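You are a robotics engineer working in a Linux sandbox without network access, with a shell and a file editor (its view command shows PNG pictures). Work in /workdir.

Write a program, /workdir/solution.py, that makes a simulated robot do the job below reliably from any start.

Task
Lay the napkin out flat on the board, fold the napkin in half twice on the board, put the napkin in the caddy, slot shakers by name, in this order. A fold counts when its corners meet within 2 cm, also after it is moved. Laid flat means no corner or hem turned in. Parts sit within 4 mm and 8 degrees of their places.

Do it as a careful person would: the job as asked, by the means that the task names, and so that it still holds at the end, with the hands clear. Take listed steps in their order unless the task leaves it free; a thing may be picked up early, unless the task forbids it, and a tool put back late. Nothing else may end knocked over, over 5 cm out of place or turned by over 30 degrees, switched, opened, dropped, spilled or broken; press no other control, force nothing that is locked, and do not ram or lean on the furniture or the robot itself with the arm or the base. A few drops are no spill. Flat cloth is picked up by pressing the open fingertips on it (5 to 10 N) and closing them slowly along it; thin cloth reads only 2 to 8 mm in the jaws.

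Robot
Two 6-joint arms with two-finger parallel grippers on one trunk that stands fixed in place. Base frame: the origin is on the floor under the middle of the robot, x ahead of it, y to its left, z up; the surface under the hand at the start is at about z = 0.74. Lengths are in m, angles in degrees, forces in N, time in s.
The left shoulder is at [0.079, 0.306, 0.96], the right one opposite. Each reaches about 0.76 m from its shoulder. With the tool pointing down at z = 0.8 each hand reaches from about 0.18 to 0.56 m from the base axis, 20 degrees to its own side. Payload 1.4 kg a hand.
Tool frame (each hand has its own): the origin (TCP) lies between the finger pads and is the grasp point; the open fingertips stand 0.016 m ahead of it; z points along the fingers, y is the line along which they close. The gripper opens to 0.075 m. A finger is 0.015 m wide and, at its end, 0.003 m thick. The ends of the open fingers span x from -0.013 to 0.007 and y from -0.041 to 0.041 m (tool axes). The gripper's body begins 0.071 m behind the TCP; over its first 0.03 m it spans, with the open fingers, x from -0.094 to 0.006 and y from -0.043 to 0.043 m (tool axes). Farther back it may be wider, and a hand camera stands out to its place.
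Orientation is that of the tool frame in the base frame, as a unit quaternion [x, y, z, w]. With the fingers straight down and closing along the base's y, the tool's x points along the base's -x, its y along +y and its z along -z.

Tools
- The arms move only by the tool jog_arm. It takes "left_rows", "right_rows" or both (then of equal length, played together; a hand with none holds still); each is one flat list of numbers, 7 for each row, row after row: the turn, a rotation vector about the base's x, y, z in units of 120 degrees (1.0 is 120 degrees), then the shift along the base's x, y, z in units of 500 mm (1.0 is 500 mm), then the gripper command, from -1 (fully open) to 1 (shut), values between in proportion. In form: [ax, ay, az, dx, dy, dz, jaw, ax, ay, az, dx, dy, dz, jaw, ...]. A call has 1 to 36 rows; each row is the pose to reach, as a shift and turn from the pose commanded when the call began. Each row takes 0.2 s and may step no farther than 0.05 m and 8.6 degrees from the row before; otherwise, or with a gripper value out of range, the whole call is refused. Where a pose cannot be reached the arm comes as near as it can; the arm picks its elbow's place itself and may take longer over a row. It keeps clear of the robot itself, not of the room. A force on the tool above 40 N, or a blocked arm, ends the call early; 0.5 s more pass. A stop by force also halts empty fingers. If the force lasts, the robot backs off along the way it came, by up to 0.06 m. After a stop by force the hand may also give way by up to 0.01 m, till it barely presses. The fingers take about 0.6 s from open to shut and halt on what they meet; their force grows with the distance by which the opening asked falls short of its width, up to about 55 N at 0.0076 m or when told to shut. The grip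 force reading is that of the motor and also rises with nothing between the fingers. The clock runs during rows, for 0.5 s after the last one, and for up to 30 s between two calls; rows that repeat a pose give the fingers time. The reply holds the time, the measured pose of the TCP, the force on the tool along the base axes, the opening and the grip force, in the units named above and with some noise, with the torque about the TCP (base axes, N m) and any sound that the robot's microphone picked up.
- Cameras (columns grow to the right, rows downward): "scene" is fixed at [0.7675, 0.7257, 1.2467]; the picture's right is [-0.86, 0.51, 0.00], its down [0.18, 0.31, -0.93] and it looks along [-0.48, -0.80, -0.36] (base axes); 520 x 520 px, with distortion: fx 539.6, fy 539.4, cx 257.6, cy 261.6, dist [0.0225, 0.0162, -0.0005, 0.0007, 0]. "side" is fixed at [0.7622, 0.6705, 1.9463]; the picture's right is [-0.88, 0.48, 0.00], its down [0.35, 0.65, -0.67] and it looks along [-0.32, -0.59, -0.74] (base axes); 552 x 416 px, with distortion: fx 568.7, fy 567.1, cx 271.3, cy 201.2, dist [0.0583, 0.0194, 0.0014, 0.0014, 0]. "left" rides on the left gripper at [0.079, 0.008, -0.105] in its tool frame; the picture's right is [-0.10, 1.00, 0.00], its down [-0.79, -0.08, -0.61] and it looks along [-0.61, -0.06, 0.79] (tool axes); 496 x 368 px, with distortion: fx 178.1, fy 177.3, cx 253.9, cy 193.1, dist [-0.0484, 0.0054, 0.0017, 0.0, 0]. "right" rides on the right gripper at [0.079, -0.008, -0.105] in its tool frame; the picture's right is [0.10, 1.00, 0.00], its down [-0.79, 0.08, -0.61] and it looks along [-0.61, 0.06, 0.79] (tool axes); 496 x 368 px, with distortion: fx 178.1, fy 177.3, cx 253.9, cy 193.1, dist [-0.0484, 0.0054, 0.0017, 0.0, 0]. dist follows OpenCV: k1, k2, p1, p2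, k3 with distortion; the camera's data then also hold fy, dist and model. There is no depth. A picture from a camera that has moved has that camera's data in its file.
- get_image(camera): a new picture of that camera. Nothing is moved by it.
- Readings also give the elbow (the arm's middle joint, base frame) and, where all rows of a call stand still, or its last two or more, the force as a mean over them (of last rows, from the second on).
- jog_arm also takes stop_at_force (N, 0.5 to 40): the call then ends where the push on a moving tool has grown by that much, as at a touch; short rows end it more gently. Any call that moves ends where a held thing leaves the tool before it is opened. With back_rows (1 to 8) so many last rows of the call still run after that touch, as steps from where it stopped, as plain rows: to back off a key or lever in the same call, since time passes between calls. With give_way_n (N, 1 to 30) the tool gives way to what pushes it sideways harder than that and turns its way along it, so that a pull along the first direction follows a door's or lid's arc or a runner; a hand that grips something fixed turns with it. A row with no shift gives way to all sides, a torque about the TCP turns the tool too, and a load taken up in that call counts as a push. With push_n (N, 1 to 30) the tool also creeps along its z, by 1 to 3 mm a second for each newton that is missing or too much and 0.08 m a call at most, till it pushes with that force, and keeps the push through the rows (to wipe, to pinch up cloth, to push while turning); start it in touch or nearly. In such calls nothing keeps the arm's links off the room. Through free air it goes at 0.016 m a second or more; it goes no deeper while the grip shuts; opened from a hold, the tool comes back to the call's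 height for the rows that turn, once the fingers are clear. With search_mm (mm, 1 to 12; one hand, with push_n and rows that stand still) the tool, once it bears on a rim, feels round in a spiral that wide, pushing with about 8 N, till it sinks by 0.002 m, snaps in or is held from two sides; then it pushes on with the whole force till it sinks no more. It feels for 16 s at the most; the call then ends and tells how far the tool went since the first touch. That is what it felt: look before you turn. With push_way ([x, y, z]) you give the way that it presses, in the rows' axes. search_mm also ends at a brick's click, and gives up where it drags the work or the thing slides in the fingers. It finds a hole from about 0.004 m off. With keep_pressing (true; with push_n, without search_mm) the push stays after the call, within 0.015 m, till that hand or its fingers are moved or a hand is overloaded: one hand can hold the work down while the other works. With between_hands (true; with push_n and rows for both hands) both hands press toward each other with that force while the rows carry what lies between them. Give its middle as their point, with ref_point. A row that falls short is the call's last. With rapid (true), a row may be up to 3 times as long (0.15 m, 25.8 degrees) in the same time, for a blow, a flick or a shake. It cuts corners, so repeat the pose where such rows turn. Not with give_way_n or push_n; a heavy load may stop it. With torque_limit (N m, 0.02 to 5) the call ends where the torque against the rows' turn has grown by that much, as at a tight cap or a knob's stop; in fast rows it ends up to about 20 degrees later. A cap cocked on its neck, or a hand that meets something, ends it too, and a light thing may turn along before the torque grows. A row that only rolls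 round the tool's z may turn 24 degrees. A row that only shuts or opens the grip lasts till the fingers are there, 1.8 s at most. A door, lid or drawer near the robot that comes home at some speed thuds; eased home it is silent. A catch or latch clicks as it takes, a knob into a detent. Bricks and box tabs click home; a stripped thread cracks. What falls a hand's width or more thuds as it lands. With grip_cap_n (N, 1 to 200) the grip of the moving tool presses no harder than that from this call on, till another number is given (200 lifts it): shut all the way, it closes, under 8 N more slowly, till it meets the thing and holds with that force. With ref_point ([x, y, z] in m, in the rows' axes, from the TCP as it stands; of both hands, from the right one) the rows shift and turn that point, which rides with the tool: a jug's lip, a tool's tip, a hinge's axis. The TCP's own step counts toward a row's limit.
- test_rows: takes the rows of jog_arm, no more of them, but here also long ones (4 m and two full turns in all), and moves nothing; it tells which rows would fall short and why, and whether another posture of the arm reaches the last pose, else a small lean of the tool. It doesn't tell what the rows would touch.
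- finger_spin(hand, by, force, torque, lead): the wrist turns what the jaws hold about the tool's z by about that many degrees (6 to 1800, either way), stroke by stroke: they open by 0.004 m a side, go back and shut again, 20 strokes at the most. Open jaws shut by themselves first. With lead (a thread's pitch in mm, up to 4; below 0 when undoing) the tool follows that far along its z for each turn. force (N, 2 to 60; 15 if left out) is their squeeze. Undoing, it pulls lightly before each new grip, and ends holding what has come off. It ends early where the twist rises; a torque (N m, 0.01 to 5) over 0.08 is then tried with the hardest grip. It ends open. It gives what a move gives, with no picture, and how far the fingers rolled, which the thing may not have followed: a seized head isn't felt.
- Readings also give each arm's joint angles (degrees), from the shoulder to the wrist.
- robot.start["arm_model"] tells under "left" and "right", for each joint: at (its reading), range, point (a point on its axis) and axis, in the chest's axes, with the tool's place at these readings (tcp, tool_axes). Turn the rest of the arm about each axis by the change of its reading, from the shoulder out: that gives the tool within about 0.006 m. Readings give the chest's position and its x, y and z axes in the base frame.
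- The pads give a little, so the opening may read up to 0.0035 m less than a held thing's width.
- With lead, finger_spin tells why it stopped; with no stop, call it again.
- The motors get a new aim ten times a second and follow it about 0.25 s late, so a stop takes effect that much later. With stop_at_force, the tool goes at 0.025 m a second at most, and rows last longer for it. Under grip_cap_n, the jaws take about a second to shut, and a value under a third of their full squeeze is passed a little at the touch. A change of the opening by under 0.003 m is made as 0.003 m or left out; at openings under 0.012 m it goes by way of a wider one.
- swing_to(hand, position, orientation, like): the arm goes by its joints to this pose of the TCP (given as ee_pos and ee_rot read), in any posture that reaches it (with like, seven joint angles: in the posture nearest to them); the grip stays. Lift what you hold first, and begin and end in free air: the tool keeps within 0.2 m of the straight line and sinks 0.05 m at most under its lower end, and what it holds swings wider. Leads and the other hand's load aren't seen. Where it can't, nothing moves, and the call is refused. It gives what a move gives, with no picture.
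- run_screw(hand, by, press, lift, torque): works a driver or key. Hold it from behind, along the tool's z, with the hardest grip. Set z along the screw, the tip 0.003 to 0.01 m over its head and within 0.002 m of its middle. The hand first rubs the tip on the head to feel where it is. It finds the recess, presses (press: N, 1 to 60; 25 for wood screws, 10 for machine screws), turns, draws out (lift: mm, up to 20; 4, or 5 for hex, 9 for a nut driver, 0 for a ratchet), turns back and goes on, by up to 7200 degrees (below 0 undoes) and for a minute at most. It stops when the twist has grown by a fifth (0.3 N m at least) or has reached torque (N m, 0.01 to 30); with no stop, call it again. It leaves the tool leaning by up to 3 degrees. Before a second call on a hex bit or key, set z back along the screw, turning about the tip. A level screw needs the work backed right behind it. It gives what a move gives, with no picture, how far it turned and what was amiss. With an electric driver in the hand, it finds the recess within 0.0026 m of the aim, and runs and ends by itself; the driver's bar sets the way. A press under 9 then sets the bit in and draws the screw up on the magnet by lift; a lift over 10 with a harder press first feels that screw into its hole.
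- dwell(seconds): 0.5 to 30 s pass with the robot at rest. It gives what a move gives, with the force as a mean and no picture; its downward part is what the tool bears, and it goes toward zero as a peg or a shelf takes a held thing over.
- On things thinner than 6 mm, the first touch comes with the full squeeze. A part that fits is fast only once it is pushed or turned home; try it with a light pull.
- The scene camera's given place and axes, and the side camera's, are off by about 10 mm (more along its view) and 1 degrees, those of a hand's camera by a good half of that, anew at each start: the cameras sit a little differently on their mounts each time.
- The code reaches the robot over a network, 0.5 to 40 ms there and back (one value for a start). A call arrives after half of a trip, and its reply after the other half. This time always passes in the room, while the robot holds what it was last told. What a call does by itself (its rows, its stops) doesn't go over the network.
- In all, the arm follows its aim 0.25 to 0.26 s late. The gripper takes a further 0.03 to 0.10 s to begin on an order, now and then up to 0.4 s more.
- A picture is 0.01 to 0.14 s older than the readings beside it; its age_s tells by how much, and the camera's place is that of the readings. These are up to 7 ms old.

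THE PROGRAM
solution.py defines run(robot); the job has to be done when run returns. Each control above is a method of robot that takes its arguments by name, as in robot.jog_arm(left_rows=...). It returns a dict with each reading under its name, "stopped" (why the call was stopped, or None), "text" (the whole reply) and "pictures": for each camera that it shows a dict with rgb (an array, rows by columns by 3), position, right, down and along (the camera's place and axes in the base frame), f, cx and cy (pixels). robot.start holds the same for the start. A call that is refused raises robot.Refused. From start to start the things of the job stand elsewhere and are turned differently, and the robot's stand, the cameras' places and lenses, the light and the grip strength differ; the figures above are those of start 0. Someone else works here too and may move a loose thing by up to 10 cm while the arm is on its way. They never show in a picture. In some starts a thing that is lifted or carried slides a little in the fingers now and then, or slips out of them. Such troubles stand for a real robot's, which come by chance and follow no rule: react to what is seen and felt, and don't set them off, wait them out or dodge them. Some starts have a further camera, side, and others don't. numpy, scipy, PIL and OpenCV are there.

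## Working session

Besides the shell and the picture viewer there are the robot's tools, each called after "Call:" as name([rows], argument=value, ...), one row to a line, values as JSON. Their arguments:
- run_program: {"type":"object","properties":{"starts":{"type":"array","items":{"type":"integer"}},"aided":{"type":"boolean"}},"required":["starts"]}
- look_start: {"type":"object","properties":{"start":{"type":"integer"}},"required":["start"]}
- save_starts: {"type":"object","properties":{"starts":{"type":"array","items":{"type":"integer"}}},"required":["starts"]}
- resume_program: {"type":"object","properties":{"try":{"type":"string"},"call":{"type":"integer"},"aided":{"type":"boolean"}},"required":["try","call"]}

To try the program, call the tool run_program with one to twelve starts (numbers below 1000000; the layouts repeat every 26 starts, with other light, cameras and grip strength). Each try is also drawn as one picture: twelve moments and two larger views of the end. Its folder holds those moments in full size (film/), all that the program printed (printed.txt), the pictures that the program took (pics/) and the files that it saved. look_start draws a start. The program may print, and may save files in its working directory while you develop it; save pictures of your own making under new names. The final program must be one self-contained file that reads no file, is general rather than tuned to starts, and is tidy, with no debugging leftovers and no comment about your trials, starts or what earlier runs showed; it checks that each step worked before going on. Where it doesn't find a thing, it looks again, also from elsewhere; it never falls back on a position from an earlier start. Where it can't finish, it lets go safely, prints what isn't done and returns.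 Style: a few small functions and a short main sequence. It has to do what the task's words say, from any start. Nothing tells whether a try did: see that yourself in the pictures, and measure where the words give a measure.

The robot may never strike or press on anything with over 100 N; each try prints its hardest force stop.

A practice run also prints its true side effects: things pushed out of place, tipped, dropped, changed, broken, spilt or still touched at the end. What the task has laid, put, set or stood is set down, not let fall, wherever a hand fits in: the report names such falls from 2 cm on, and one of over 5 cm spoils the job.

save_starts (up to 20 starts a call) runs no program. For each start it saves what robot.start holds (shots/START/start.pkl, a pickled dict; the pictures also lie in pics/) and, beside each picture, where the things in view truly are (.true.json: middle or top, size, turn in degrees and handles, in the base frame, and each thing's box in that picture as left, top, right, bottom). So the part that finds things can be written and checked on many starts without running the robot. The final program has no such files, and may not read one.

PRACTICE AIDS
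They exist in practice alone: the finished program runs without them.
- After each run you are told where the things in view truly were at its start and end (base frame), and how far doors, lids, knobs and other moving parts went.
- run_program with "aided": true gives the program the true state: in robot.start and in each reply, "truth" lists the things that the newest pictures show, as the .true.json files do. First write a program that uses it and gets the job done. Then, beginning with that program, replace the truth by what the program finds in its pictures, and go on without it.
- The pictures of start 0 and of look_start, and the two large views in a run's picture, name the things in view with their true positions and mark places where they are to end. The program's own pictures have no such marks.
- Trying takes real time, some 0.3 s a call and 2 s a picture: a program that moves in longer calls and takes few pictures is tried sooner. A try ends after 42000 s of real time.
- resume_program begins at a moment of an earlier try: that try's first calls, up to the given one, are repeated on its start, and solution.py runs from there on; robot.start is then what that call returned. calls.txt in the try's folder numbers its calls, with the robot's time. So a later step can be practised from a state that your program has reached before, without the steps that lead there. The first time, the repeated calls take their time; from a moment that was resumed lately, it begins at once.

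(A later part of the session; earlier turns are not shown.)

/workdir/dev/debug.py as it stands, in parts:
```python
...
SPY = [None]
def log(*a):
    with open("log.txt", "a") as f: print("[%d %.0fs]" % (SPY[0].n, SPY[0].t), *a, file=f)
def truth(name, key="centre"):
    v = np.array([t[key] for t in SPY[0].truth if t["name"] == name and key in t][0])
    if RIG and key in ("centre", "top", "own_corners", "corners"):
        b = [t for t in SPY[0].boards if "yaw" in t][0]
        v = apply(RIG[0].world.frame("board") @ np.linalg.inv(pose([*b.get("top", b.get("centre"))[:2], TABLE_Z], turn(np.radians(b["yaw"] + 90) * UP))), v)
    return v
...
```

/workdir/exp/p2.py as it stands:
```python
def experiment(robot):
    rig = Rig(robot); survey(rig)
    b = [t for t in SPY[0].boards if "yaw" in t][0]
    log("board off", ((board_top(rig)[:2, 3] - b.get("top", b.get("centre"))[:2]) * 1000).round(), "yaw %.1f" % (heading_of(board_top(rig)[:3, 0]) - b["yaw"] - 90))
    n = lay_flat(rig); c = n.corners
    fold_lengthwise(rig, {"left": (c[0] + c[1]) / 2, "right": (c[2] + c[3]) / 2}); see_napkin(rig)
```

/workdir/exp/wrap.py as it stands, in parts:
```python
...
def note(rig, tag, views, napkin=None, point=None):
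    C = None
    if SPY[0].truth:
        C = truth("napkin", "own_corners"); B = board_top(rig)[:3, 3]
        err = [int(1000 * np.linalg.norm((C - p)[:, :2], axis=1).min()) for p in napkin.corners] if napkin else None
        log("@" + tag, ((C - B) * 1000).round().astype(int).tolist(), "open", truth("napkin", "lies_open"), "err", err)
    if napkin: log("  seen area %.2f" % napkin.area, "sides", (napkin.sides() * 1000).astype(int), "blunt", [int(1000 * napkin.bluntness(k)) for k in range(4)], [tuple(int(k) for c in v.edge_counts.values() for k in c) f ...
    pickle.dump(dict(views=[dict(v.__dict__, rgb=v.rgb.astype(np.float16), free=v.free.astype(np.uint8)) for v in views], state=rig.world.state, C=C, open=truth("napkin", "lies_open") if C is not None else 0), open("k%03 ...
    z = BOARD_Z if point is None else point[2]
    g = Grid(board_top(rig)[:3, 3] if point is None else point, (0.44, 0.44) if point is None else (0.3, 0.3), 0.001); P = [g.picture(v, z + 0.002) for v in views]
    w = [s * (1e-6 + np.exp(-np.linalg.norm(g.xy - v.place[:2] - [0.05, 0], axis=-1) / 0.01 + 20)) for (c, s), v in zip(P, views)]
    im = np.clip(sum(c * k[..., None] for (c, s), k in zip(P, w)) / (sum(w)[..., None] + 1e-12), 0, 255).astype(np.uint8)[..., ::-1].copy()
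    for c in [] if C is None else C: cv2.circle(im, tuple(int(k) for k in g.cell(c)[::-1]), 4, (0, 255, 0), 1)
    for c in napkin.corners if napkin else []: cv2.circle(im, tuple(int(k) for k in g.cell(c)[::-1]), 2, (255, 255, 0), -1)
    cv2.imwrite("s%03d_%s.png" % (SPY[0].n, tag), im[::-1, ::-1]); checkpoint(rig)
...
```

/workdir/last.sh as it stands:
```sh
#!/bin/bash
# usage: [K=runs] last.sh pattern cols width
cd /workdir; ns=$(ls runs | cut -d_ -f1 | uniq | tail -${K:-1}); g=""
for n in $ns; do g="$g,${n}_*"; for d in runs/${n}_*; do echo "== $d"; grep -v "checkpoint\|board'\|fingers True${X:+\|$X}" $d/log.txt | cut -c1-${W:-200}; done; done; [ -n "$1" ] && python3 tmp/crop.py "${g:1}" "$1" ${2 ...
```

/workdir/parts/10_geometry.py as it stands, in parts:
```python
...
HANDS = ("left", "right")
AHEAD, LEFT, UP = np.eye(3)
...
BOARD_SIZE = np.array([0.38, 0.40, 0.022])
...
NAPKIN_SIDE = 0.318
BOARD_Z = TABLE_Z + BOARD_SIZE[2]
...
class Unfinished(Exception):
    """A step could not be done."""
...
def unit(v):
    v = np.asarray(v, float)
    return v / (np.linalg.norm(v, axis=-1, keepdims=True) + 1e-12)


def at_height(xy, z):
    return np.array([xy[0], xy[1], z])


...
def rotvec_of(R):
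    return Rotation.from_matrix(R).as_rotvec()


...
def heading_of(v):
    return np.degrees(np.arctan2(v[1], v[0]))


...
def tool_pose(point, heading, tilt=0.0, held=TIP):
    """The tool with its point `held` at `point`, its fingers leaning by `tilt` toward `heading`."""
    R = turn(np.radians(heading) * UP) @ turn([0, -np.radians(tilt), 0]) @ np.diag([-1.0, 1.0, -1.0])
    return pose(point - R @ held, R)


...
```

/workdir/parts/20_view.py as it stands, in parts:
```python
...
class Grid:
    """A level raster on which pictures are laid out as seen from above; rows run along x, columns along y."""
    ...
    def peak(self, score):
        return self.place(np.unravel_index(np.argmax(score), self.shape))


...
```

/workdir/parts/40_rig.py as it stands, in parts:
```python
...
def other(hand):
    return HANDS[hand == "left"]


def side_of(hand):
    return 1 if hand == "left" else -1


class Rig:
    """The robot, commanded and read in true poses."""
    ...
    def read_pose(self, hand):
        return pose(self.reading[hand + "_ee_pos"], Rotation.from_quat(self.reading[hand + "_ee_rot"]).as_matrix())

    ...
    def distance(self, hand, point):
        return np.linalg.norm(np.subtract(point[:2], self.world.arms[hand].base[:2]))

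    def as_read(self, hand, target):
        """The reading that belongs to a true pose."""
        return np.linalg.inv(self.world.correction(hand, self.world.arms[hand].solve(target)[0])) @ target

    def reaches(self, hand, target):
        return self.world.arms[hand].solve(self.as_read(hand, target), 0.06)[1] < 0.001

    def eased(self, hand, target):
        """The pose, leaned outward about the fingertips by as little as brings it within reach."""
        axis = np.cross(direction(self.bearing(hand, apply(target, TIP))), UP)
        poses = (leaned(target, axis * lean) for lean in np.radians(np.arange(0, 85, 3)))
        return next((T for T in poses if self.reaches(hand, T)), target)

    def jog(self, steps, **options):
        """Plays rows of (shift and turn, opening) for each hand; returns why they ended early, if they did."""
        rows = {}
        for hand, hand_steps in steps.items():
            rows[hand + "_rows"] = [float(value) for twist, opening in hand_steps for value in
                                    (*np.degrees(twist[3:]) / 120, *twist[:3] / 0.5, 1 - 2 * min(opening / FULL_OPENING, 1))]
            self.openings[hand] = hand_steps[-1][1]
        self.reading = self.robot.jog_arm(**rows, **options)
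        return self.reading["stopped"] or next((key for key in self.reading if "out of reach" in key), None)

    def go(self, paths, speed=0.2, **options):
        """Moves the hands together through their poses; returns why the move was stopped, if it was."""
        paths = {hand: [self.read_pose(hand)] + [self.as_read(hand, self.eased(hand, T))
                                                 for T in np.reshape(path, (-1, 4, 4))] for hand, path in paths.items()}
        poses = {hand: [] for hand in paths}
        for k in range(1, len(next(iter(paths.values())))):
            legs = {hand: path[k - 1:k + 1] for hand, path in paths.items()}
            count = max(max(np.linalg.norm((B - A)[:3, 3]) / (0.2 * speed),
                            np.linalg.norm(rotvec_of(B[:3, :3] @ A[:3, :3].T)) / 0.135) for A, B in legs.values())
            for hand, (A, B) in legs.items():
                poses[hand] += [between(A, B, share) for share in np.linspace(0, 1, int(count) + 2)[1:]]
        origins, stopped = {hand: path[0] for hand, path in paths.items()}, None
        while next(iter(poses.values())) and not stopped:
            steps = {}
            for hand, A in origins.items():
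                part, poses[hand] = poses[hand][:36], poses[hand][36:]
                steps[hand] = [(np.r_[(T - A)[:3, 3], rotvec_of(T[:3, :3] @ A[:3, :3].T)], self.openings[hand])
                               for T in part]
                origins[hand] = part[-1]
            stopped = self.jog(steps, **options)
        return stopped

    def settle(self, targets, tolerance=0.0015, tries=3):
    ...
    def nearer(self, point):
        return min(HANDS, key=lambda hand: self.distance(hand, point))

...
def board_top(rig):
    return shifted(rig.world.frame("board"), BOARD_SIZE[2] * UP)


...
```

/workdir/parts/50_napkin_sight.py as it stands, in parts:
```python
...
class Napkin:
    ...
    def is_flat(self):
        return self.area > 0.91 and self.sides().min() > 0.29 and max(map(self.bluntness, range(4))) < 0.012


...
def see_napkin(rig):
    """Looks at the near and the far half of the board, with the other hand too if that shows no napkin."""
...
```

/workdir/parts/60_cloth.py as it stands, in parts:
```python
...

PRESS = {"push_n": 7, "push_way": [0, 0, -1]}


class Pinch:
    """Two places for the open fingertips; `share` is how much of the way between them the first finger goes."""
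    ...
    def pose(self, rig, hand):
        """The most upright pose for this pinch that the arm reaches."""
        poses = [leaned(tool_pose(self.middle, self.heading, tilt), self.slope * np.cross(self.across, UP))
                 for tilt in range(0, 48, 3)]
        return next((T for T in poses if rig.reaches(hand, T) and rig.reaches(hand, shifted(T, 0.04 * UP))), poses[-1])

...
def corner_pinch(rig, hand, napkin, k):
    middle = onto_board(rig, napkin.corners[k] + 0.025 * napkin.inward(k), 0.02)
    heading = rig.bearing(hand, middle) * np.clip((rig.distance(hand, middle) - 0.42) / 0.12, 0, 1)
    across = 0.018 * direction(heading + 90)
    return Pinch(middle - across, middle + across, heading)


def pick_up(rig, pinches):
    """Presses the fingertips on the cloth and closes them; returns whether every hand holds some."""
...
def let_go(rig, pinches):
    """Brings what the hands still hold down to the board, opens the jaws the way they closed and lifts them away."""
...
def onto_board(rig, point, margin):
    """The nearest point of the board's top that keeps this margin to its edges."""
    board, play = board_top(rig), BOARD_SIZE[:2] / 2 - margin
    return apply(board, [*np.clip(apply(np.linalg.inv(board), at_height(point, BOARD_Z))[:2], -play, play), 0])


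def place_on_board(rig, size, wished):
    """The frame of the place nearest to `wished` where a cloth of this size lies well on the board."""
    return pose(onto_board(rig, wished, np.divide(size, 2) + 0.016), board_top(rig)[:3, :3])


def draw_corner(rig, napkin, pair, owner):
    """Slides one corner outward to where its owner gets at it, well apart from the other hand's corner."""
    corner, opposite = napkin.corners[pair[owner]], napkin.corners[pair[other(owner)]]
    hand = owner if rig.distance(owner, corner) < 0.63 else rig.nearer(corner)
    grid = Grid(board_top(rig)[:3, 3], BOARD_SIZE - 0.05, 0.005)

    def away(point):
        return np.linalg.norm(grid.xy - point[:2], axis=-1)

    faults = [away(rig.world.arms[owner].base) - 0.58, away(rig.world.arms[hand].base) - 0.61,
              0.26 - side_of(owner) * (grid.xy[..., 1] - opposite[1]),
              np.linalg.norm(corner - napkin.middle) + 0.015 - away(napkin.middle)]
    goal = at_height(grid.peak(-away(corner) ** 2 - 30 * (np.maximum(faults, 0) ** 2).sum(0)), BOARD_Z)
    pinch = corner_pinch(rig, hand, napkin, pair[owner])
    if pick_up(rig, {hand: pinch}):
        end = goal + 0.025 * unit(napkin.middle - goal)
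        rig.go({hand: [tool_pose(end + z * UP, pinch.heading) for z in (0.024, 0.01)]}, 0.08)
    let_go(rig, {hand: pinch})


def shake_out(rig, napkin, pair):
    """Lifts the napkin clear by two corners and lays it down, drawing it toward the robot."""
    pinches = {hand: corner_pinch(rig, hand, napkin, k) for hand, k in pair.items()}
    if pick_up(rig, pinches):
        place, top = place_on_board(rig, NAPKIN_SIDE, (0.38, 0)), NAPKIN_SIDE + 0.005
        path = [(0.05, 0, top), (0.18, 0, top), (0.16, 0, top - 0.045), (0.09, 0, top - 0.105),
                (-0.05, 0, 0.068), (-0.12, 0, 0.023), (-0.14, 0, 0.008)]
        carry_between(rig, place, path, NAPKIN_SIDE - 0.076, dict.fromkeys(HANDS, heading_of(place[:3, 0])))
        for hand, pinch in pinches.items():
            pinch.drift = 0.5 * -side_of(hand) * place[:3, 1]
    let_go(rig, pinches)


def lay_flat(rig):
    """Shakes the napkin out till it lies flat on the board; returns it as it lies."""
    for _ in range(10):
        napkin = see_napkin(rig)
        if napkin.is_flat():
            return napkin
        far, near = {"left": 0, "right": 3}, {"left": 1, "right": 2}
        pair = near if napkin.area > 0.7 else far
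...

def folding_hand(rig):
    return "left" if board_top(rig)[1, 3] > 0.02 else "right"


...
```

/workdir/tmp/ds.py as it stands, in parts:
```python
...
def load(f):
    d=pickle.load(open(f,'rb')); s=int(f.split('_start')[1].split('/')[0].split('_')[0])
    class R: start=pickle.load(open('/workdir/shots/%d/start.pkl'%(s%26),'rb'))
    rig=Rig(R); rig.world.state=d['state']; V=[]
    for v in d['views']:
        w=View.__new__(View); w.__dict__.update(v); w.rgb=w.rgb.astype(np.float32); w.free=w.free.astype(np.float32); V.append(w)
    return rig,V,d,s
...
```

```bash
cd /workdir; ./last.sh 's*' 6 320
```

```text
== runs/054_start12
[13 16s] board off [ 17. -10.] yaw -1.7
[17 22s] @start [[173, -69, 14], [115, 116, 1], [-88, -29, 1], [-51, -158, 1]] open 0.44 err [3, 16, 11, 9]
[17 22s]   seen area 0.44 sides [254 158 253 191] blunt [0, -369, -1, -1] [(98, 102, 28, 61), (79, 82, 26, 42)]
[25 36s] pick True [('r', 't30', [25, 9], 0.0017)]
[33 46s] @draw_corner [[192, -37, 14], [-8, 178, 1], [-81, -36, 1], [-48, -158, 1]] open 0.57 err [3, 53, 12, 9]
[33 46s]   seen area 0.56 sides [190 191 275 283] blunt [4, -4, -2, 18] [(99, 102, 30, 60), (76, 84, 24, 43)]
[38 61s] pick True [('r', 't36', [35, 5], 0.0022)]
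[46 76s] @draw_corner [[103, -145, 11], [103, 154, 1], [-91, -39, 1], [-20, -188, 1]] open 0.58 err [2, 128, 6, 5]
[46 76s]   seen area 0.56 sides [176 270 136 299] blunt [6, 1, 6, -2] [(100, 101, 38, 62), (80, 82, 26, 43)]
[52 88s] pick True [('r', 't27', [21, 9], 0.0017)]
[60 98s] @draw_corner [[181, -55, 11], [-10, 172, 1], [-92, -28, 2], [-21, -184, 1]] open 0.61 err [1, 63, 2, 3]
[60 98s]   seen area 0.59 sides [172 232 239 298] blunt [-3, -11, 6, 4] [(100, 102, 32, 60), (83, 84, 21, 43)]
[66 116s] pick True [('r', 't33', [43, 3], 0.0021)]
[68 119s] STOPPED stopped in row 1 (right hand): the force on the tool passed its limit at 40 N (the readings are from after the stop); the commanded pose is now the measured one
[74 126s] @draw_corner [[102, -146, 9], [125, 128, 1], [-109, -24, 1], [-36, -194, 1]] open 0.57 err [3, 19, 2, 6]
[74 126s]   seen area 0.57 sides [283 199 146 268] blunt [2, -11, 4, -16] [(101, 102, 39, 63), (84, 84, 26, 42)]
[82 142s] pick True [('r', 't30', [27, 10], 0.002)]
[90 152s] @draw_corner [[138, -85, 1], [-4, 168, 1], [-101, -19, 2], [-37, -191, 1]] open 0.64 err [1, 59, 2, 49]
[90 152s]   seen area 0.65 sides [169 239 252 292] blunt [-5, -7, 4, 16] [(98, 103, 38, 61), (84, 84, 25, 44)]
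[98 169s] pick True [('r', 't33', [31, 0], 0.002)]
[106 179s] @draw_corner [[62, -151, 1], [103, 128, 1], [-109, -20, 1], [-5, -202, 1]] open 0.58 err [2, 102, 24, 46]
[106 179s]   seen area 0.57 sides [185 269 136 274] blunt [1, 4, 12, -3] [(99, 101, 35, 62), (80, 82, 28, 41)]
[112 191s] pick True [('r', 't24', [18, 7], 0.0018)]
[120 201s] @draw_corner [[131, -82, 1], [-1, 167, 1], [-113, -19, 2], [-5, -201, 1]] open 0.66 err [1, 30, 7, 54]
[120 201s]   seen area 0.65 sides [233 220 231 293] blunt [11, -4, 8, -8] [(98, 101, 39, 60), (81, 84, 25, 43)]
[125 211s] STOPPED stopped in row 7 (right hand): the held thing left the tool; the commanded pose is now the measured one
[127 213s] pick True [('r', 't33', [24, 4], 0.002)]
[136 225s] @draw_corner [[52, -158, 3], [108, 123, 1], [-126, -14, 1], [4, -205, 0]] open 0.6 err [2, 70, 25, 56]
[136 225s]   seen area 0.60 sides [222 257 127 281] blunt [-1, -6, 11, -1] [(99, 103, 36, 62), (80, 82, 24, 40)]
[143 237s] pick True [('r', 't24', [16, 7], 0.0018)]
[151 247s] @draw_corner [[122, -86, 1], [7, 168, 1], [-128, -7, 2], [5, -204, 1]] open 0.69 err [3, 32, 7, 59]
[151 247s]   seen area 0.69 sides [238 250 221 286] blunt [-4, -4, 9, -5] [(100, 102, 25, 60), (80, 84, 24, 43)]
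[156 261s] pick True [('r', 't33', [31, 2], 0.0027)]
[159 267s] Traceback (most recent call last):
  File "solution.py", line 969, in run
    try: experiment(SPY[0])
         ~~~~~~~~~~^^^^^^^^
  File "solution.py", line 1029, in experiment
    n = lay_flat(rig); c = n.corners
  File "solution.py", line 869, in lay_flat
    raise Unfinished("the napkin does not lie flat")
<run_path>.Unfinished: the napkin does not lie flat

== runs/054_start2
[13 18s] board off [-0. -2.] yaw 0.0
[17 23s] @start [[122, 13, 1], [39, 188, 1], [-150, 19, 3], [-91, -105, 1]] open 0.45 err [2, 21, 13, 4]
[17 23s]   seen area 0.44 sides [258 166 255 188] blunt [-4, -18, 2, 3] [(92, 110, 35, 144), (59, 88, 14, 88)]
[25 36s] pick True [('l', 't27', [19, -5], 0.0017)]
[33 52s] @draw_corner [[53, -89, 6], [62, 180, 1], [-150, 19, 3], [-76, -126, 1]] open 0.52 err [2, 23, 4, 2]
[33 52s]   seen area 0.50 sides [271 180 139 266] blunt [-1, -13, 13, -12] [(93, 109, 34, 144), (63, 88, 15, 86)]
[41 66s] pick False [('l', 't9', [4, -1], 0.0017), ('r', 't27', [17, 10], 0.0)]
[48 76s] @shake_out [[59, -95, 4], [67, 183, 1], [-150, 19, 3], [-76, -128, 1]] open 0.56 err [3, 23, 5, 3]
[48 76s]   seen area 0.55 sides [278 179 145 274] blunt [3, -15, 14, 6] [(96, 109, 33, 144), (62, 88, 14, 88)]
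[56 92s] pick False [('l', 't9', [5, 0], 0.0017), ('r', 't27', [20, 12], 0.0)]
[63 102s] @shake_out [[66, -106, 4], [71, 187, 1], [-150, 18, 3], [-76, -128, 1]] open 0.61 err [2, 23, 3, 6]
[63 102s]   seen area 0.59 sides [284 180 152 288] blunt [-1, -23, 12, 12] [(92, 109, 31, 144), (62, 88, 12, 87)]
[70 117s] pick True [('l', 't9', [4, 1], 0.0017), ('r', 't30', [24, 13], 0.0017)]
[79 137s] @shake_out [[-167, -192, 20], [-144, 112, 2], [75, 153, 9], [107, -161, 1]] open 0.86 err [1, 27, 6, 5]
[79 137s]   seen area 0.84 sides [250 312 283 309] blunt [1, 6, -8, 7] [(87, 110, 27, 144), (61, 87, 13, 87)]
[83 147s] STOPPED stopped in row 7 (left hand): the held thing left the tool; the commanded pose is now the measured one
[85 150s] pick True [('l', 't0', [0, -6], 0.0017), ('r', 't0', [0, 11], 0.0017)]
[93 170s] @shake_out [[-182, -164, 14], [-142, 107, 11], [107, 112, 7], [89, -206, 0]] open 0.83 err [2, 20, 4, 11]
[93 170s]   seen area 0.80 sides [266 274 272 304] blunt [1, 4, -15, 5] [(87, 111, 30, 144), (60, 88, 16, 88)]
[98 186s] pick True [('l', 't0', [-1, -3], 0.0019), ('r', 't0', [0, 7], 0.003)]
[106 207s] @shake_out [[-180, -178, 23], [-142, 106, 2], [106, 115, 7], [90, -203, 1]] open 0.87 err [1, 27, 11, 9]
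[106 207s]   seen area 0.84 sides [273 304 273 305] blunt [3, 0, -19, 4] [(89, 110, 42, 144), (61, 88, 15, 88)]
[114 225s] pick True [('l', 't0', [1, -5], 0.0087), ('r', 't0', [2, 10], 0.0029)]
[122 245s] @shake_out [[-176, -174, 27], [-195, 100, 16], [111, 112, 6], [92, -206, 0]] open 0.91 err [1, 24, 10, 10]
[122 245s]   seen area 0.86 sides [283 278 262 305] blunt [1, 9, -5, 4] [(89, 110, 41, 144), (60, 88, 16, 88)]
[128 263s] pick True [('l', 't0', [0, -4], 0.0017), ('r', 't0', [0, 6], 0.0019)]
[136 284s] @shake_out [[-202, -175, 4], [-192, 113, 12], [112, 121, 6], [94, -197, 1]] open 0.94 err [2, 20, 20, 4]
[136 284s]   seen area 0.89 sides [282 293 278 311] blunt [2, 4, -5, 7] [(75, 110, 35, 144), (63, 88, 16, 88)]
[144 299s] pick True [('l', 't0', [2, -2], 0.0017), ('r', 't0', [1, 6], 0.0021)]
[152 319s] @shake_out [[-184, -179, 11], [-194, 113, 11], [57, 129, 1], [105, -179, 1]] open 0.87 err [24, 19, 4, 3]
[152 319s]   seen area 0.86 sides [256 291 285 309] blunt [0, 4, -10, 6] [(92, 111, 43, 144), (61, 88, 12, 88)]
[159 338s] pick True [('l', 't0', [2, -1], 0.0017), ('r', 't0', [0, 6], 0.0021)]
[163 354s] Traceback (most recent call last):
  File "solution.py", line 969, in run
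    try: experiment(SPY[0])
         ~~~~~~~~~~^^^^^^^^
  File "solution.py", line 1029, in experiment
    n = lay_flat(rig); c = n.corners
  File "solution.py", line 869, in lay_flat
    raise Unfinished("the napkin does not lie flat")
<run_path>.Unfinished: the napkin does not lie flat

== runs/054_start23
[13 18s] board off [  5. -14.] yaw 0.9
[17 25s] @start [[122, -78, 14], [106, 117, 1], [-123, 21, 1], [-120, -108, 1]] open 0.43 err [3, 23, 5, 5]
[17 25s]   seen area 0.42 sides [254 152 254 193] blunt [-3, -62, 0, 4] [(91, 128, 60, 97), (77, 78, 29, 44)]
[22 39s] pick True [('r', 't0', [-1, 1], 0.0018)]
[30 49s] @draw_corner [[117, -164, 11], [106, 117, 1], [-123, 21, 1], [-122, -111, 1]] open 0.54 err [4, 23, 6, 6]
[30 49s]   seen area 0.52 sides [254 151 258 280] blunt [-3, -66, 2, 10] [(91, 123, 52, 88), (77, 79, 33, 45)]
[38 65s] pick True [('l', 't36', [11, -19], 0.0018), ('r', 't0', [0, -2], 0.0018)]
[40 77s] left hand out of reach, approached as far as the arm can row 12 (row 12: the arm would meet the robot's body; short by 0.012 m and 1.0 degrees)
[47 87s] @shake_out [[-108, -100, 10], [-95, 194, 5], [81, 140, 1], [87, -35, 1]] open 0.69 err [35, 22, 33, 58]
[47 87s]   seen area 0.67 sides [233 304 234 248] blunt [-1, -6, 10, -3] [(88, 126, 51, 92), (78, 78, 35, 45)]
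[55 108s] pick True [('l', 't27', [9, -15], 0.0018), ('r', 't0', [2, 2], 0.0021)]
[57 119s] left hand out of reach, approached as far as the arm can row 11 (row 11: the arm would meet the robot's body; short by 0.007 m and 1.0 degrees)
[65 130s] @shake_out [[-7, -70, 1], [124, 164, 1], [-119, 181, 9], [-101, -17, 8]] open 0.61 err [3, 13, 58, 45]
[65 130s]   seen area 0.60 sides [246 246 187 265] blunt [2, 0, 15, 4] [(84, 125, 55, 92), (77, 79, 31, 45)]
[72 143s] STOPPED stopped in row 6 (right hand): the held thing left the tool; the commanded pose is now the measured one
[74 150s] pick True [('l', 't27', [5, -13], 0.0018), ('r', 't0', [-2, 1], 0.0021)]
[83 172s] @shake_out [[-145, -91, 3], [-117, 170, 1], [117, 47, 3], [29, -133, 2]] open 0.63 err [3, 16, 18, 54]
[83 172s]   seen area 0.60 sides [277 276 187 251] blunt [6, 1, 5, 1] [(91, 126, 49, 97), (77, 78, 34, 44)]
[91 184s] pick True [('r', 't0', [-1, 1], 0.0018)]
[99 194s] @draw_corner [[-122, -86, 3], [-123, 173, 1], [90, 116, 9], [55, -70, 2]] open 0.55 err [5, 18, 14, 52]
[99 194s]   seen area 0.52 sides [232 268 191 238] blunt [1, 2, 11, 0] [(91, 124, 52, 91), (78, 79, 29, 45)]
[107 215s] pick True [('l', 't30', [8, -16], 0.0016), ('r', 't0', [-1, -1], 0.0021)]
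[109 226s] left hand out of reach, approached as far as the arm can row 11 (row 11: the arm would meet the robot's body; short by 0.007 m and 1.0 degrees)
[117 237s] @shake_out [[52, -35, 1], [98, 97, 4], [-88, 200, 21], [-99, -16, 10]] open 0.65 err [40, 10, 56, 69]
[117 237s]   seen area 0.63 sides [239 261 243 216] blunt [0, 0, 0, 1] [(86, 125, 56, 95), (76, 78, 28, 45)]
[125 258s] pick True [('r', 't0', [2, 3], 0.0026)]
[132 267s] @draw_corner [[52, -69, 1], [119, 61, 1], [-54, 169, 21], [-88, -44, 10]] open 0.65 err [39, 16, 56, 78]
[132 267s]   seen area 0.63 sides [250 256 242 216] blunt [-1, 1, 0, 6] [(91, 124, 51, 91), (77, 78, 33, 45)]
[136 276s] STOPPED stopped in row 7 (right hand): the held thing left the tool; the commanded pose is now the measured one
[138 278s] pick True [('r', 't0', [-3, 0], 0.0018)]
[146 288s] @draw_corner [[69, -18, 2], [88, 129, 3], [-58, 179, 18], [-69, -37, 9]] open 0.58 err [33, 16, 56, 74]
[146 288s]   seen area 0.57 sides [191 258 238 217] blunt [0, 2, 1, 11] [(91, 125, 52, 91), (78, 79, 35, 45)]
[154 305s] pick True [('r', 't0', [1, -3], 0.0031)]
[162 316s] @draw_corner [[78, -49, 1], [150, 99, 1], [-58, 178, 19], [-61, -38, 10]] open 0.63 err [14, 15, 56, 70]
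[162 316s]   seen area 0.62 sides [247 259 237 208] blunt [2, 1, 0, 5] [(91, 125, 50, 93), (77, 78, 32, 46)]
[168 331s] pick True [('r', 't0', [-1, 1], 0.0073)]
[171 336s] Traceback (most recent call last):
  File "solution.py", line 969, in run
    try: experiment(SPY[0])
         ~~~~~~~~~~^^^^^^^^
  File "solution.py", line 1029, in experiment
    n = lay_flat(rig); c = n.corners
  File "solution.py", line 869, in lay_flat
    raise Unfinished("the napkin does not lie flat")
<run_path>.Unfinished: the napkin does not lie flat
```

View /workdir/tmp/m.png

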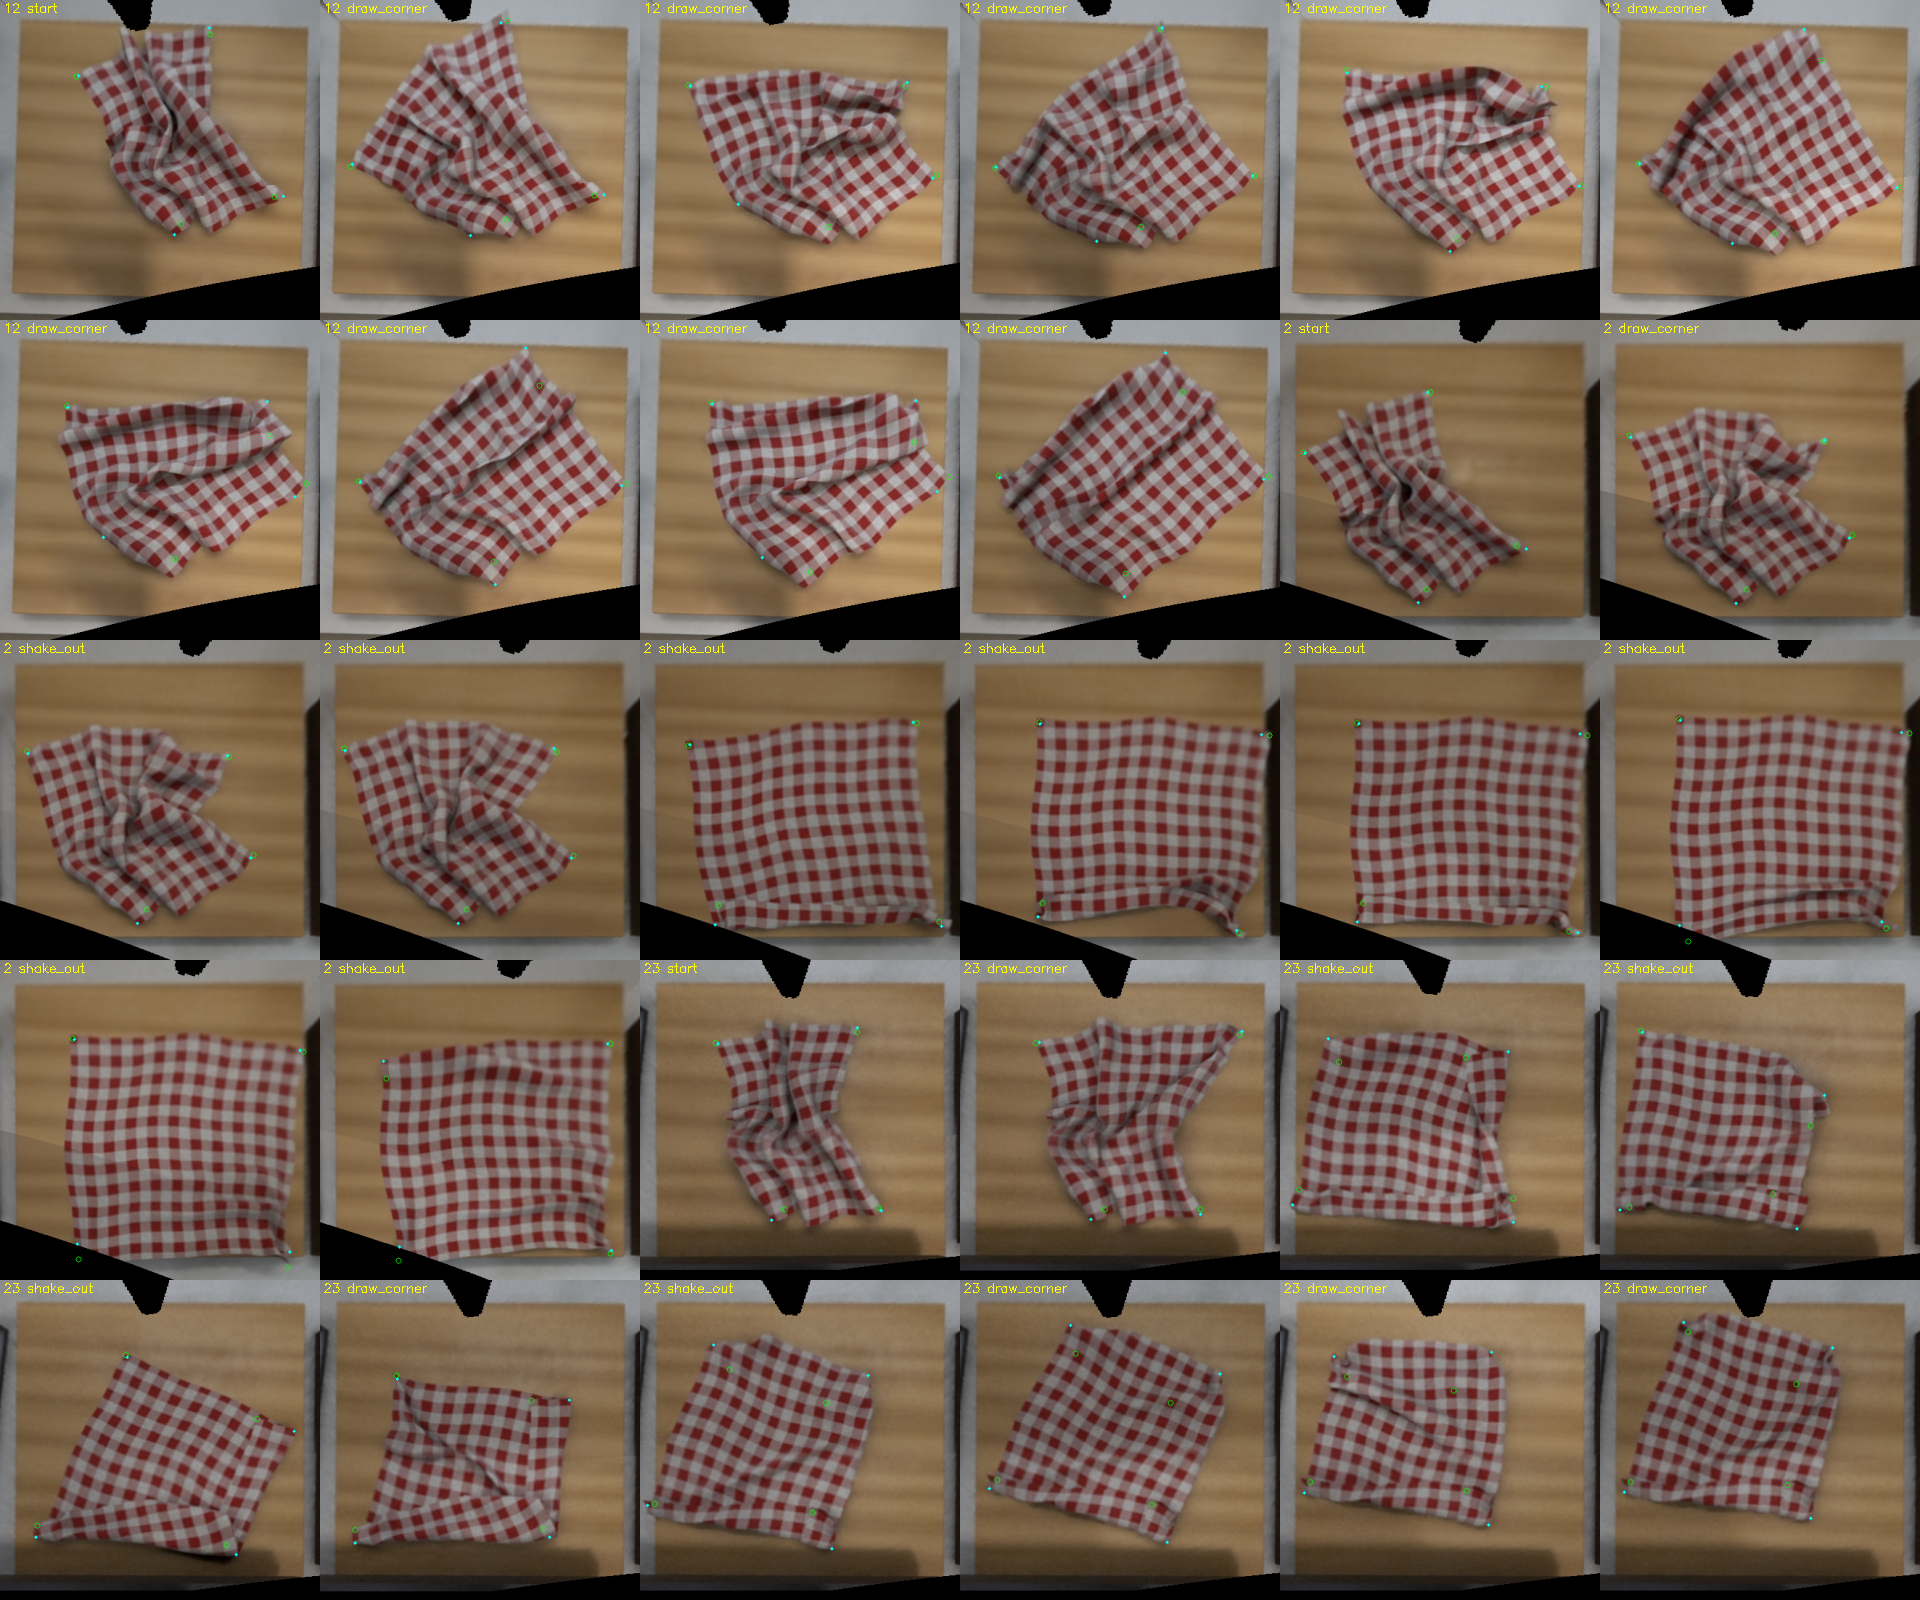

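```bash
cd /workdir; cat > tmp/calls.py <<'E'
import pickle,sys,glob,numpy as np
np.set_printoptions(suppress=True,linewidth=200,precision=1)
C=pickle.load(open(glob.glob('/workdir/runs/'+sys.argv[1]+'/calls.pkl')[0],'rb')); h=sys.argv[2]
for rng in sys.argv[3:]:
  a,b=map(int,rng.split('-')); p0=None
  for i in range(a-1,b):
    n,kw,r=C[i]
    if h+'_ee_pos' not in r: continue
    p=np.array(r[h+'_ee_pos']); p0=p if p0 is None else p0
    from scipy.spatial.transform import Rotation as R
    z=R.from_quat(r[h+'_ee_rot']).as_matrix()[:,2]
    print(i+1,'t%.1f'%r['t'],len(kw.get(h+'_rows',[]))//7,{k:v for k,v in kw.items() if 'rows' not in k and k!='push_way'},(p-p0)*1000,'tilt %.1f'%np.degrees(np.arccos(-z[2])),'F',r[h+'_contact_force'],r[h+'_finger_gap'],[k for k in r if 'push' in k or 'press' in k or 'crept' in k or 'went' in k])
  print()
E
python3 tmp/calls.py 054_start12 right 20-26 61-69; python3 tmp/calls.py 054_start23 right 18-23;python3 tmp/calls.py 054_start23 left 33-39; python3 - <<'E'
import pickle
C=pickle.load(open('/workdir/runs/054_start12/calls.pkl','rb')); print(C[64][2]['text'][:900])
E
```

```text
20 t26.6 1 {} [0. 0. 0.] tilt 27.3 F [-7.4, -2.5, 0.4] 0.036 []
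21 t27.3 1 {} [-0.1 -0.5  0.5] tilt 27.4 F [3.5, 1.4, 0.3] 0.036 []
22 t28.2 1 {} [-0.4 -1.5  1.6] tilt 27.2 F [7.1, 2.1, -1.3] 0.036 []
23 t30.1 7 {'push_n': 7} [ 6.2  0.9 -0.9] tilt 29.1 F [-0.5, -0.1, 2.9] 0.036 []
24 t34.6 11 {'push_n': 7} [25.8  8.2 -3.3] tilt 34.3 F [-2.5, -0.9, 7.8] 0.0017 []
25 t35.6 2 {} [25.3  8.2 -2.6] tilt 34.2 F [-0.3, 0.8, 3.8] 0.0017 []
26 t38.2 10 {} [-103.9   50.5    4.1] tilt 7.0 F [5.2, 2.3, 3.8] 0.0017 []

61 t100.4 6 {} [0. 0. 0.] tilt 32.0 F [-10.9, -0.9, -0.5] 0.036 []
62 t101.3 2 {} [ -2.9   1.2 -34.8] tilt 30.7 F [1.9, 0.4, 0.2] 0.036 []
63 t102.1 1 {} [ -1.7   2.4 -37.7] tilt 30.9 F [-10.9, -0.6, -0.1] 0.036 []
64 t104.0 7 {'push_n': 7} [  7.5   3.7 -42.7] tilt 33.3 F [-9.2, -0.8, 4.1] 0.036 []
65 t114.5 11 {'push_n': 7} [ 44.4   8.1 -58.8] tilt 42.0 F [4.1, 0.6, 4.9] 0.0021 []
66 t115.8 4 {} [ 39.2   6.8 -53.1] tilt 40.9 F [6.4, -0.7, 1.6] 0.0021 []
67 t118.5 10 {} [-62.9 -85.5 -32.3] tilt 17.0 F [-0.8, 2.0, 7.4] 0.0021 []
68 t119.4 6 {} [-66.3 -86.  -37.8] tilt 16.0 F [0.5, 0.8, 0.1] 0.0131 []
69 t121.1 6 {} [-68.9 -86.   61.3] tilt 20.9 F [8.9, -1.0, -0.2] 0.0361 []

18 t26.6 4 {} [0. 0. 0.] tilt 3.4 F [4.7, 1.0, 0.1] 0.0359 []
19 t27.5 2 {} [ -2.2   0.6 -33.1] tilt 3.5 F [-1.1, -0.5, 1.8] 0.0359 []
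20 t29.4 7 {'push_n': 7} [ -2.8   0.6 -40.4] tilt 3.6 F [-2.5, -0.2, 5.6] 0.0359 []
21 t38.0 11 {'push_n': 7} [ -1.9   1.1 -40.8] tilt 3.8 F [1.3, 0.8, 9.6] 0.0021 []
22 t38.9 2 {} [ -2.5   0.7 -39.9] tilt 3.7 F [2.6, -0.3, 0.8] 0.0018 []
23 t40.6 6 {} [ -3.5 -66.1 -36.8] tilt 3.8 F [-4.7, 0.8, -0.3] 0.0018 []

33 t56.0 1 {} [0. 0. 0.] tilt 39.4 F [-6.2, 7.7, 2.3] 0.0359 []
34 t56.7 1 {} [-0.8 -1.2  0.2] tilt 39.7 F [1.3, -0.9, 5.6] 0.0359 []
35 t57.4 1 {} [-1.2 -1.2 -0.4] tilt 39.7 F [3.0, -3.7, 6.7] 0.0359 []
36 t59.4 7 {'push_n': 7} [-0.9 -1.8 -1.1] tilt 39.7 F [0.5, -0.1, 6.9] 0.0359 []
37 t64.1 11 {'push_n': 7} [  5.  -13.9  -1.2] tilt 42.9 F [1.4, -1.3, 9.4] 0.0018 []
38 t65.2 0 {} [  5.2 -13.7  -1.1] tilt 42.9 F [-0.3, 1.6, 9.0] 0.0018 []
39 t73.7 36 {} [-53.7  73.2  99.6] tilt 25.3 F [2.0, -1.2, 1.2] 0.0016 []

t: 114.5
left_ee_pos: [0.2585, 0.4988, 0.9872]
left_ee_rot: [-0.355, 0.934, -0.009, -0.045]
left_contact_force: [0.3, -0.1, 0.3]
left_mean force: [0.4, 0.47, 0.34]
left_torque: [-0.02, 0.0, 0.0]
left_finger_gap: 0.075
left_finger_force: 0.0
left_joint angles: [-44.0, 16.4, 0.0, 85.2, 83.6, 91.2, -2.3]
left_elbow: [0.1279, 0.3649, 1.213]
right_ee_pos: [0.7085, -0.2479, 0.7587]
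right_ee_rot: [-0.045, 0.932, 0.018, 0.358]
right_contact_force: [4.1, 0.6, 4.9]
right_mean force: [-2.49, -0.12, 6.68]
right_torque: [0.02, 0.06, -0.04]
right_finger_gap: 0.0021
right_finger_force: 53.2
right_joint angles: [4.4, 76.3, 0.0, 40.3, 21.4, 89.2, -0.9]
right_elbow: [0.3359, -0.2792, 1.0219]
right joints allow a turn about the tool's z of: [120.0, -120.0]
chest position: [0.0001, 0.0002, 0.9599]
chest axes: [[1.0, 0.0, 0.0002], [0.0, 1.0, -0.0001], [-0.0002, 0.0001, 1.0]]
```

```bash
cd /workdir; python3 - <<'E'
exec(open('/workdir/tmp/ds.py').read())
class R: start=pickle.load(open('/workdir/shots/23/start.pkl','rb'))
rig=Rig(R); print(np.degrees(rig.world.arms['right'].limits).round())
for z in (1.04,1.06,1.085,1.12):
    out=[]
    for x in (0.19,0.21,0.23,0.25,0.28,0.32,0.4,0.5,0.6,0.7):
        T=rig.eased('right',tool_pose(np.array([x,-0.3,z]),0)); out.append('%.2f:%s'%(x,int(round(np.degrees(np.arccos(-T[2,2])))) if rig.reaches('right',T) else '-'))
    print(z,*out)
E
```

```text
[[-148.  173.]
 [ -88.  118.]
 [  33.  175.]
 [ -88.   88.]
 [   2.  178.]
 [-118.  118.]]
1.04 0.19:24 0.21:18 0.23:15 0.25:12 0.28:12 0.32:12 0.40:12 0.50:21 0.60:39 0.70:57
1.06 0.19:30 0.21:24 0.23:21 0.25:18 0.28:18 0.32:15 0.40:18 0.50:24 0.60:42 0.70:60
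1.085 0.19:36 0.21:30 0.23:27 0.25:24 0.28:24 0.32:21 0.40:21 0.50:30 0.60:45 0.70:63
1.12 0.19:45 0.21:39 0.23:36 0.25:33 0.28:30 0.32:30 0.40:30 0.50:36 0.60:51 0.70:66
```

```bash
cd /workdir; python3 - <<'E'
def sub(f,a,b):
    s=open(f).read(); assert s.count(a)==1,(f,a,s.count(a)); open(f,'w').write(s.replace(a,b))
f='parts/40_rig.py'
sub(f,'''        return self.reading["stopped"] or next((key for key in self.reading if "out of reach" in key), None)
''','''        return self.reading["stopped"]
''')
sub(f,'''        origins, stopped = {hand: path[0] for hand, path in paths.items()}, None
        while next(iter(poses.values())) and not stopped:
            steps = {}
            for hand, A in origins.items():
                part, poses[hand] = poses[hand][:36], poses[hand][36:]
                steps[hand] = [(np.r_[(T - A)[:3, 3], rotvec_of(T[:3, :3] @ A[:3, :3].T)], self.openings[hand])
                               for T in part]
                origins[hand] = part[-1]
            stopped = self.jog(steps, **options)
        return stopped
''','''        origins = {hand: path[0] for hand, path in paths.items()}
        while next(iter(poses.values())):
            steps = {}
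            for hand, A in origins.items():
                part, poses[hand] = poses[hand][:36], poses[hand][36:]
                steps[hand] = [(np.r_[(T - A)[:3, 3], rotvec_of(T[:3, :3] @ A[:3, :3].T)], self.openings[hand])
                               for T in part]
                origins[hand] = part[-1]
            if self.jog(steps, **options):
                return self.reading["stopped"]
            if "out of reach" in self.reading["text"] and any(
                    np.linalg.norm((self.read_pose(hand) - T)[:3, 3]) > 0.02 for hand, T in origins.items()):
                return "out of reach"
        return None

    def have_room(self, targets):
        """Whether the arms, from where they are, get to these poses without meeting the robot or each other."""
        rows = {}
        for hand, T in targets.items():
            A, B = self.read_pose(hand), self.as_read(hand, T)
            rows[hand + "_rows"] = [*np.degrees(rotvec_of(B[:3, :3] @ A[:3, :3].T)) / 120, *(B - A)[:3, 3] / 0.5, 0.0]
        return "would meet" not in self.robot.test_rows(**rows)["text"]
''')
f='parts/60_cloth.py'
sub(f,'np.clip((rig.distance(hand, middle) - 0.42) / 0.12, 0, 1)','np.clip((rig.distance(hand, middle) - 0.47) / 0.1, 0, 1)')
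s=open(f).read(); a=s.index('def draw_corner'); b=s.index('def folding_hand')
s=s[:a]+'''def draw_corner(rig, napkin, pair, owner):
    """Slides one corner outward to where its owner gets at it, well apart from the other hand's corner."""
    corner, opposite = napkin.corners[pair[owner]], napkin.corners[pair[other(owner)]]
    hand = owner if rig.distance(owner, corner) < CORNER_REACH else rig.nearer(corner)
    grid = Grid(board_top(rig)[:3, 3], BOARD_SIZE - 0.05, 0.005)

    def away(point):
        return np.linalg.norm(grid.xy - point[:2], axis=-1)

    faults = [away(rig.world.arms[owner].base) - 0.6, away(rig.world.arms[hand].base) - 0.62,
              0.23 - side_of(owner) * (grid.xy[..., 1] - opposite[1]), 0.3 * (away(opposite) - 0.26),
              np.linalg.norm(corner - napkin.middle) - away(napkin.middle)]
    goal = at_height(grid.peak(-away(corner) ** 2 - 30 * (np.maximum(faults, 0) ** 2).sum(0)), BOARD_Z)
    pinch = corner_pinch(rig, hand, napkin, pair[owner])
    if pick_up(rig, {hand: pinch}):
        end = goal + 0.03 * unit(napkin.middle - goal)
        rig.go({hand: [tool_pose(end + z * UP, pinch.heading) for z in (0.024, 0.01)]}, 0.08)
    let_go(rig, {hand: pinch})


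def shake_out(rig, pinches, way):
    """Lifts the napkin clear by two corners and lays it down, drawing it away from the robot (way 1) or toward it (-1)."""
    if pick_up(rig, pinches):
        place, top = place_on_board(rig, NAPKIN_SIDE, (0.38, 0)), NAPKIN_SIDE + 0.005
        if way > 0:
            place[0, 3] = max(place[0, 3], 0.425)
        width, headings = NAPKIN_SIDE - 0.076, dict.fromkeys(HANDS, heading_of(place[:3, 0]))
        if carry_between(rig, place, [(0, 0, top), (-0.18 * way, 0, top)], width, headings, 0.12):
            path = [(-0.16, top - 0.045), (-0.09, top - 0.105), (0.05, 0.068), (0.12, 0.025), (0.14, 0.012)]
            carry_between(rig, place, [(way * x, 0, z) for x, z in path], width, headings)
        for hand, pinch in pinches.items():
            pinch.drift = 0.5 * -side_of(hand) * place[:3, 1]
    let_go(rig, pinches)


def lay_flat(rig):
    """Shakes the napkin out, by its far and its near corners in turn, till it lies flat; returns it as it lies."""
    way = 1
    for _ in range(ROUNDS):
        napkin = see_napkin(rig)
        if napkin.is_flat() and (way > 0 or lies_on_board(rig, napkin)):
            return napkin
        pair = {"left": 0, "right": 3} if way > 0 else {"left": 1, "right": 2}
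        pinches = {hand: corner_pinch(rig, hand, napkin, k) for hand, k in pair.items()}
        reach = {hand: rig.distance(hand, napkin.corners[k]) for hand, k in pair.items()}
        if max(reach.values()) > CORNER_REACH and napkin.area < 0.7:
            draw_corner(rig, napkin, pair, max(HANDS, key=reach.get))
        elif (np.linalg.norm(pinches["left"].middle - pinches["right"].middle) < 0.135
              or not rig.have_room({hand: pinch.pose(rig, hand) for hand, pinch in pinches.items()})):
            draw_corner(rig, napkin, pair, min(HANDS, key=lambda hand: side_of(hand) * (pinches[hand].middle - board_top(rig)[:3, 3])[1]))
        else:
            way = -way if shake_out(rig, pinches, way) else way
    raise Unfinished("the napkin does not lie flat")


def lies_on_board(rig, napkin):
    return all(np.linalg.norm(onto_board(rig, corner, 0.006) - corner) < 1e-4 for corner in napkin.corners)


'''+s[b:]
s=s.replace('''    if pick_up(rig, pinches):
        place, top''','''    held = pick_up(rig, pinches)
    if held:
        place, top''').replace('''* place[:3, 1]
    let_go(rig, pinches)
''','''* place[:3, 1]
    let_go(rig, pinches)
    return held
''').replace('''PRESS = {"push_n": 7, "push_way": [0, 0, -1]}
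''','''PRESS = {"push_n": 7, "push_way": [0, 0, -1]}
CORNER_REACH = 0.64                                # how far from its base an arm still pinches a corner
ROUNDS = 6
''')
open(f,'w').write(s)
E
cat >> exp/wrap.py <<'E'
_carry = carry_between
def carry_between(rig, place, path, *a, **k):
    ok = _carry(rig, place, path, *a, **k)
    if path[-1][2] > 0.3 and SPY[0].truth:
        im = SPY[0].get_image(camera="scene")["pictures"]["scene"]["rgb"]; cv2.imwrite("s%03d_hang_scene.png" % SPY[0].n, im[..., ::-1])
        log("hang", ok, ((truth("napkin", "own_corners") - board_top(rig)[:3, 3]) * 1000).round().astype(int).tolist())
    return ok
E
sed -i 's/grep -v "checkpoint/grep -v "^  File\\|^    \\|Traceback\\|checkpoint/' last.sh; sed -i 's/, \[tuple(int(k) for c in v.edge_counts.values() for k in c) for v in views\])/)/' exp/wrap.py
./build.sh exp/base.py exp/wrap.py exp/p2.py
```

```text
1060 solution.py
```

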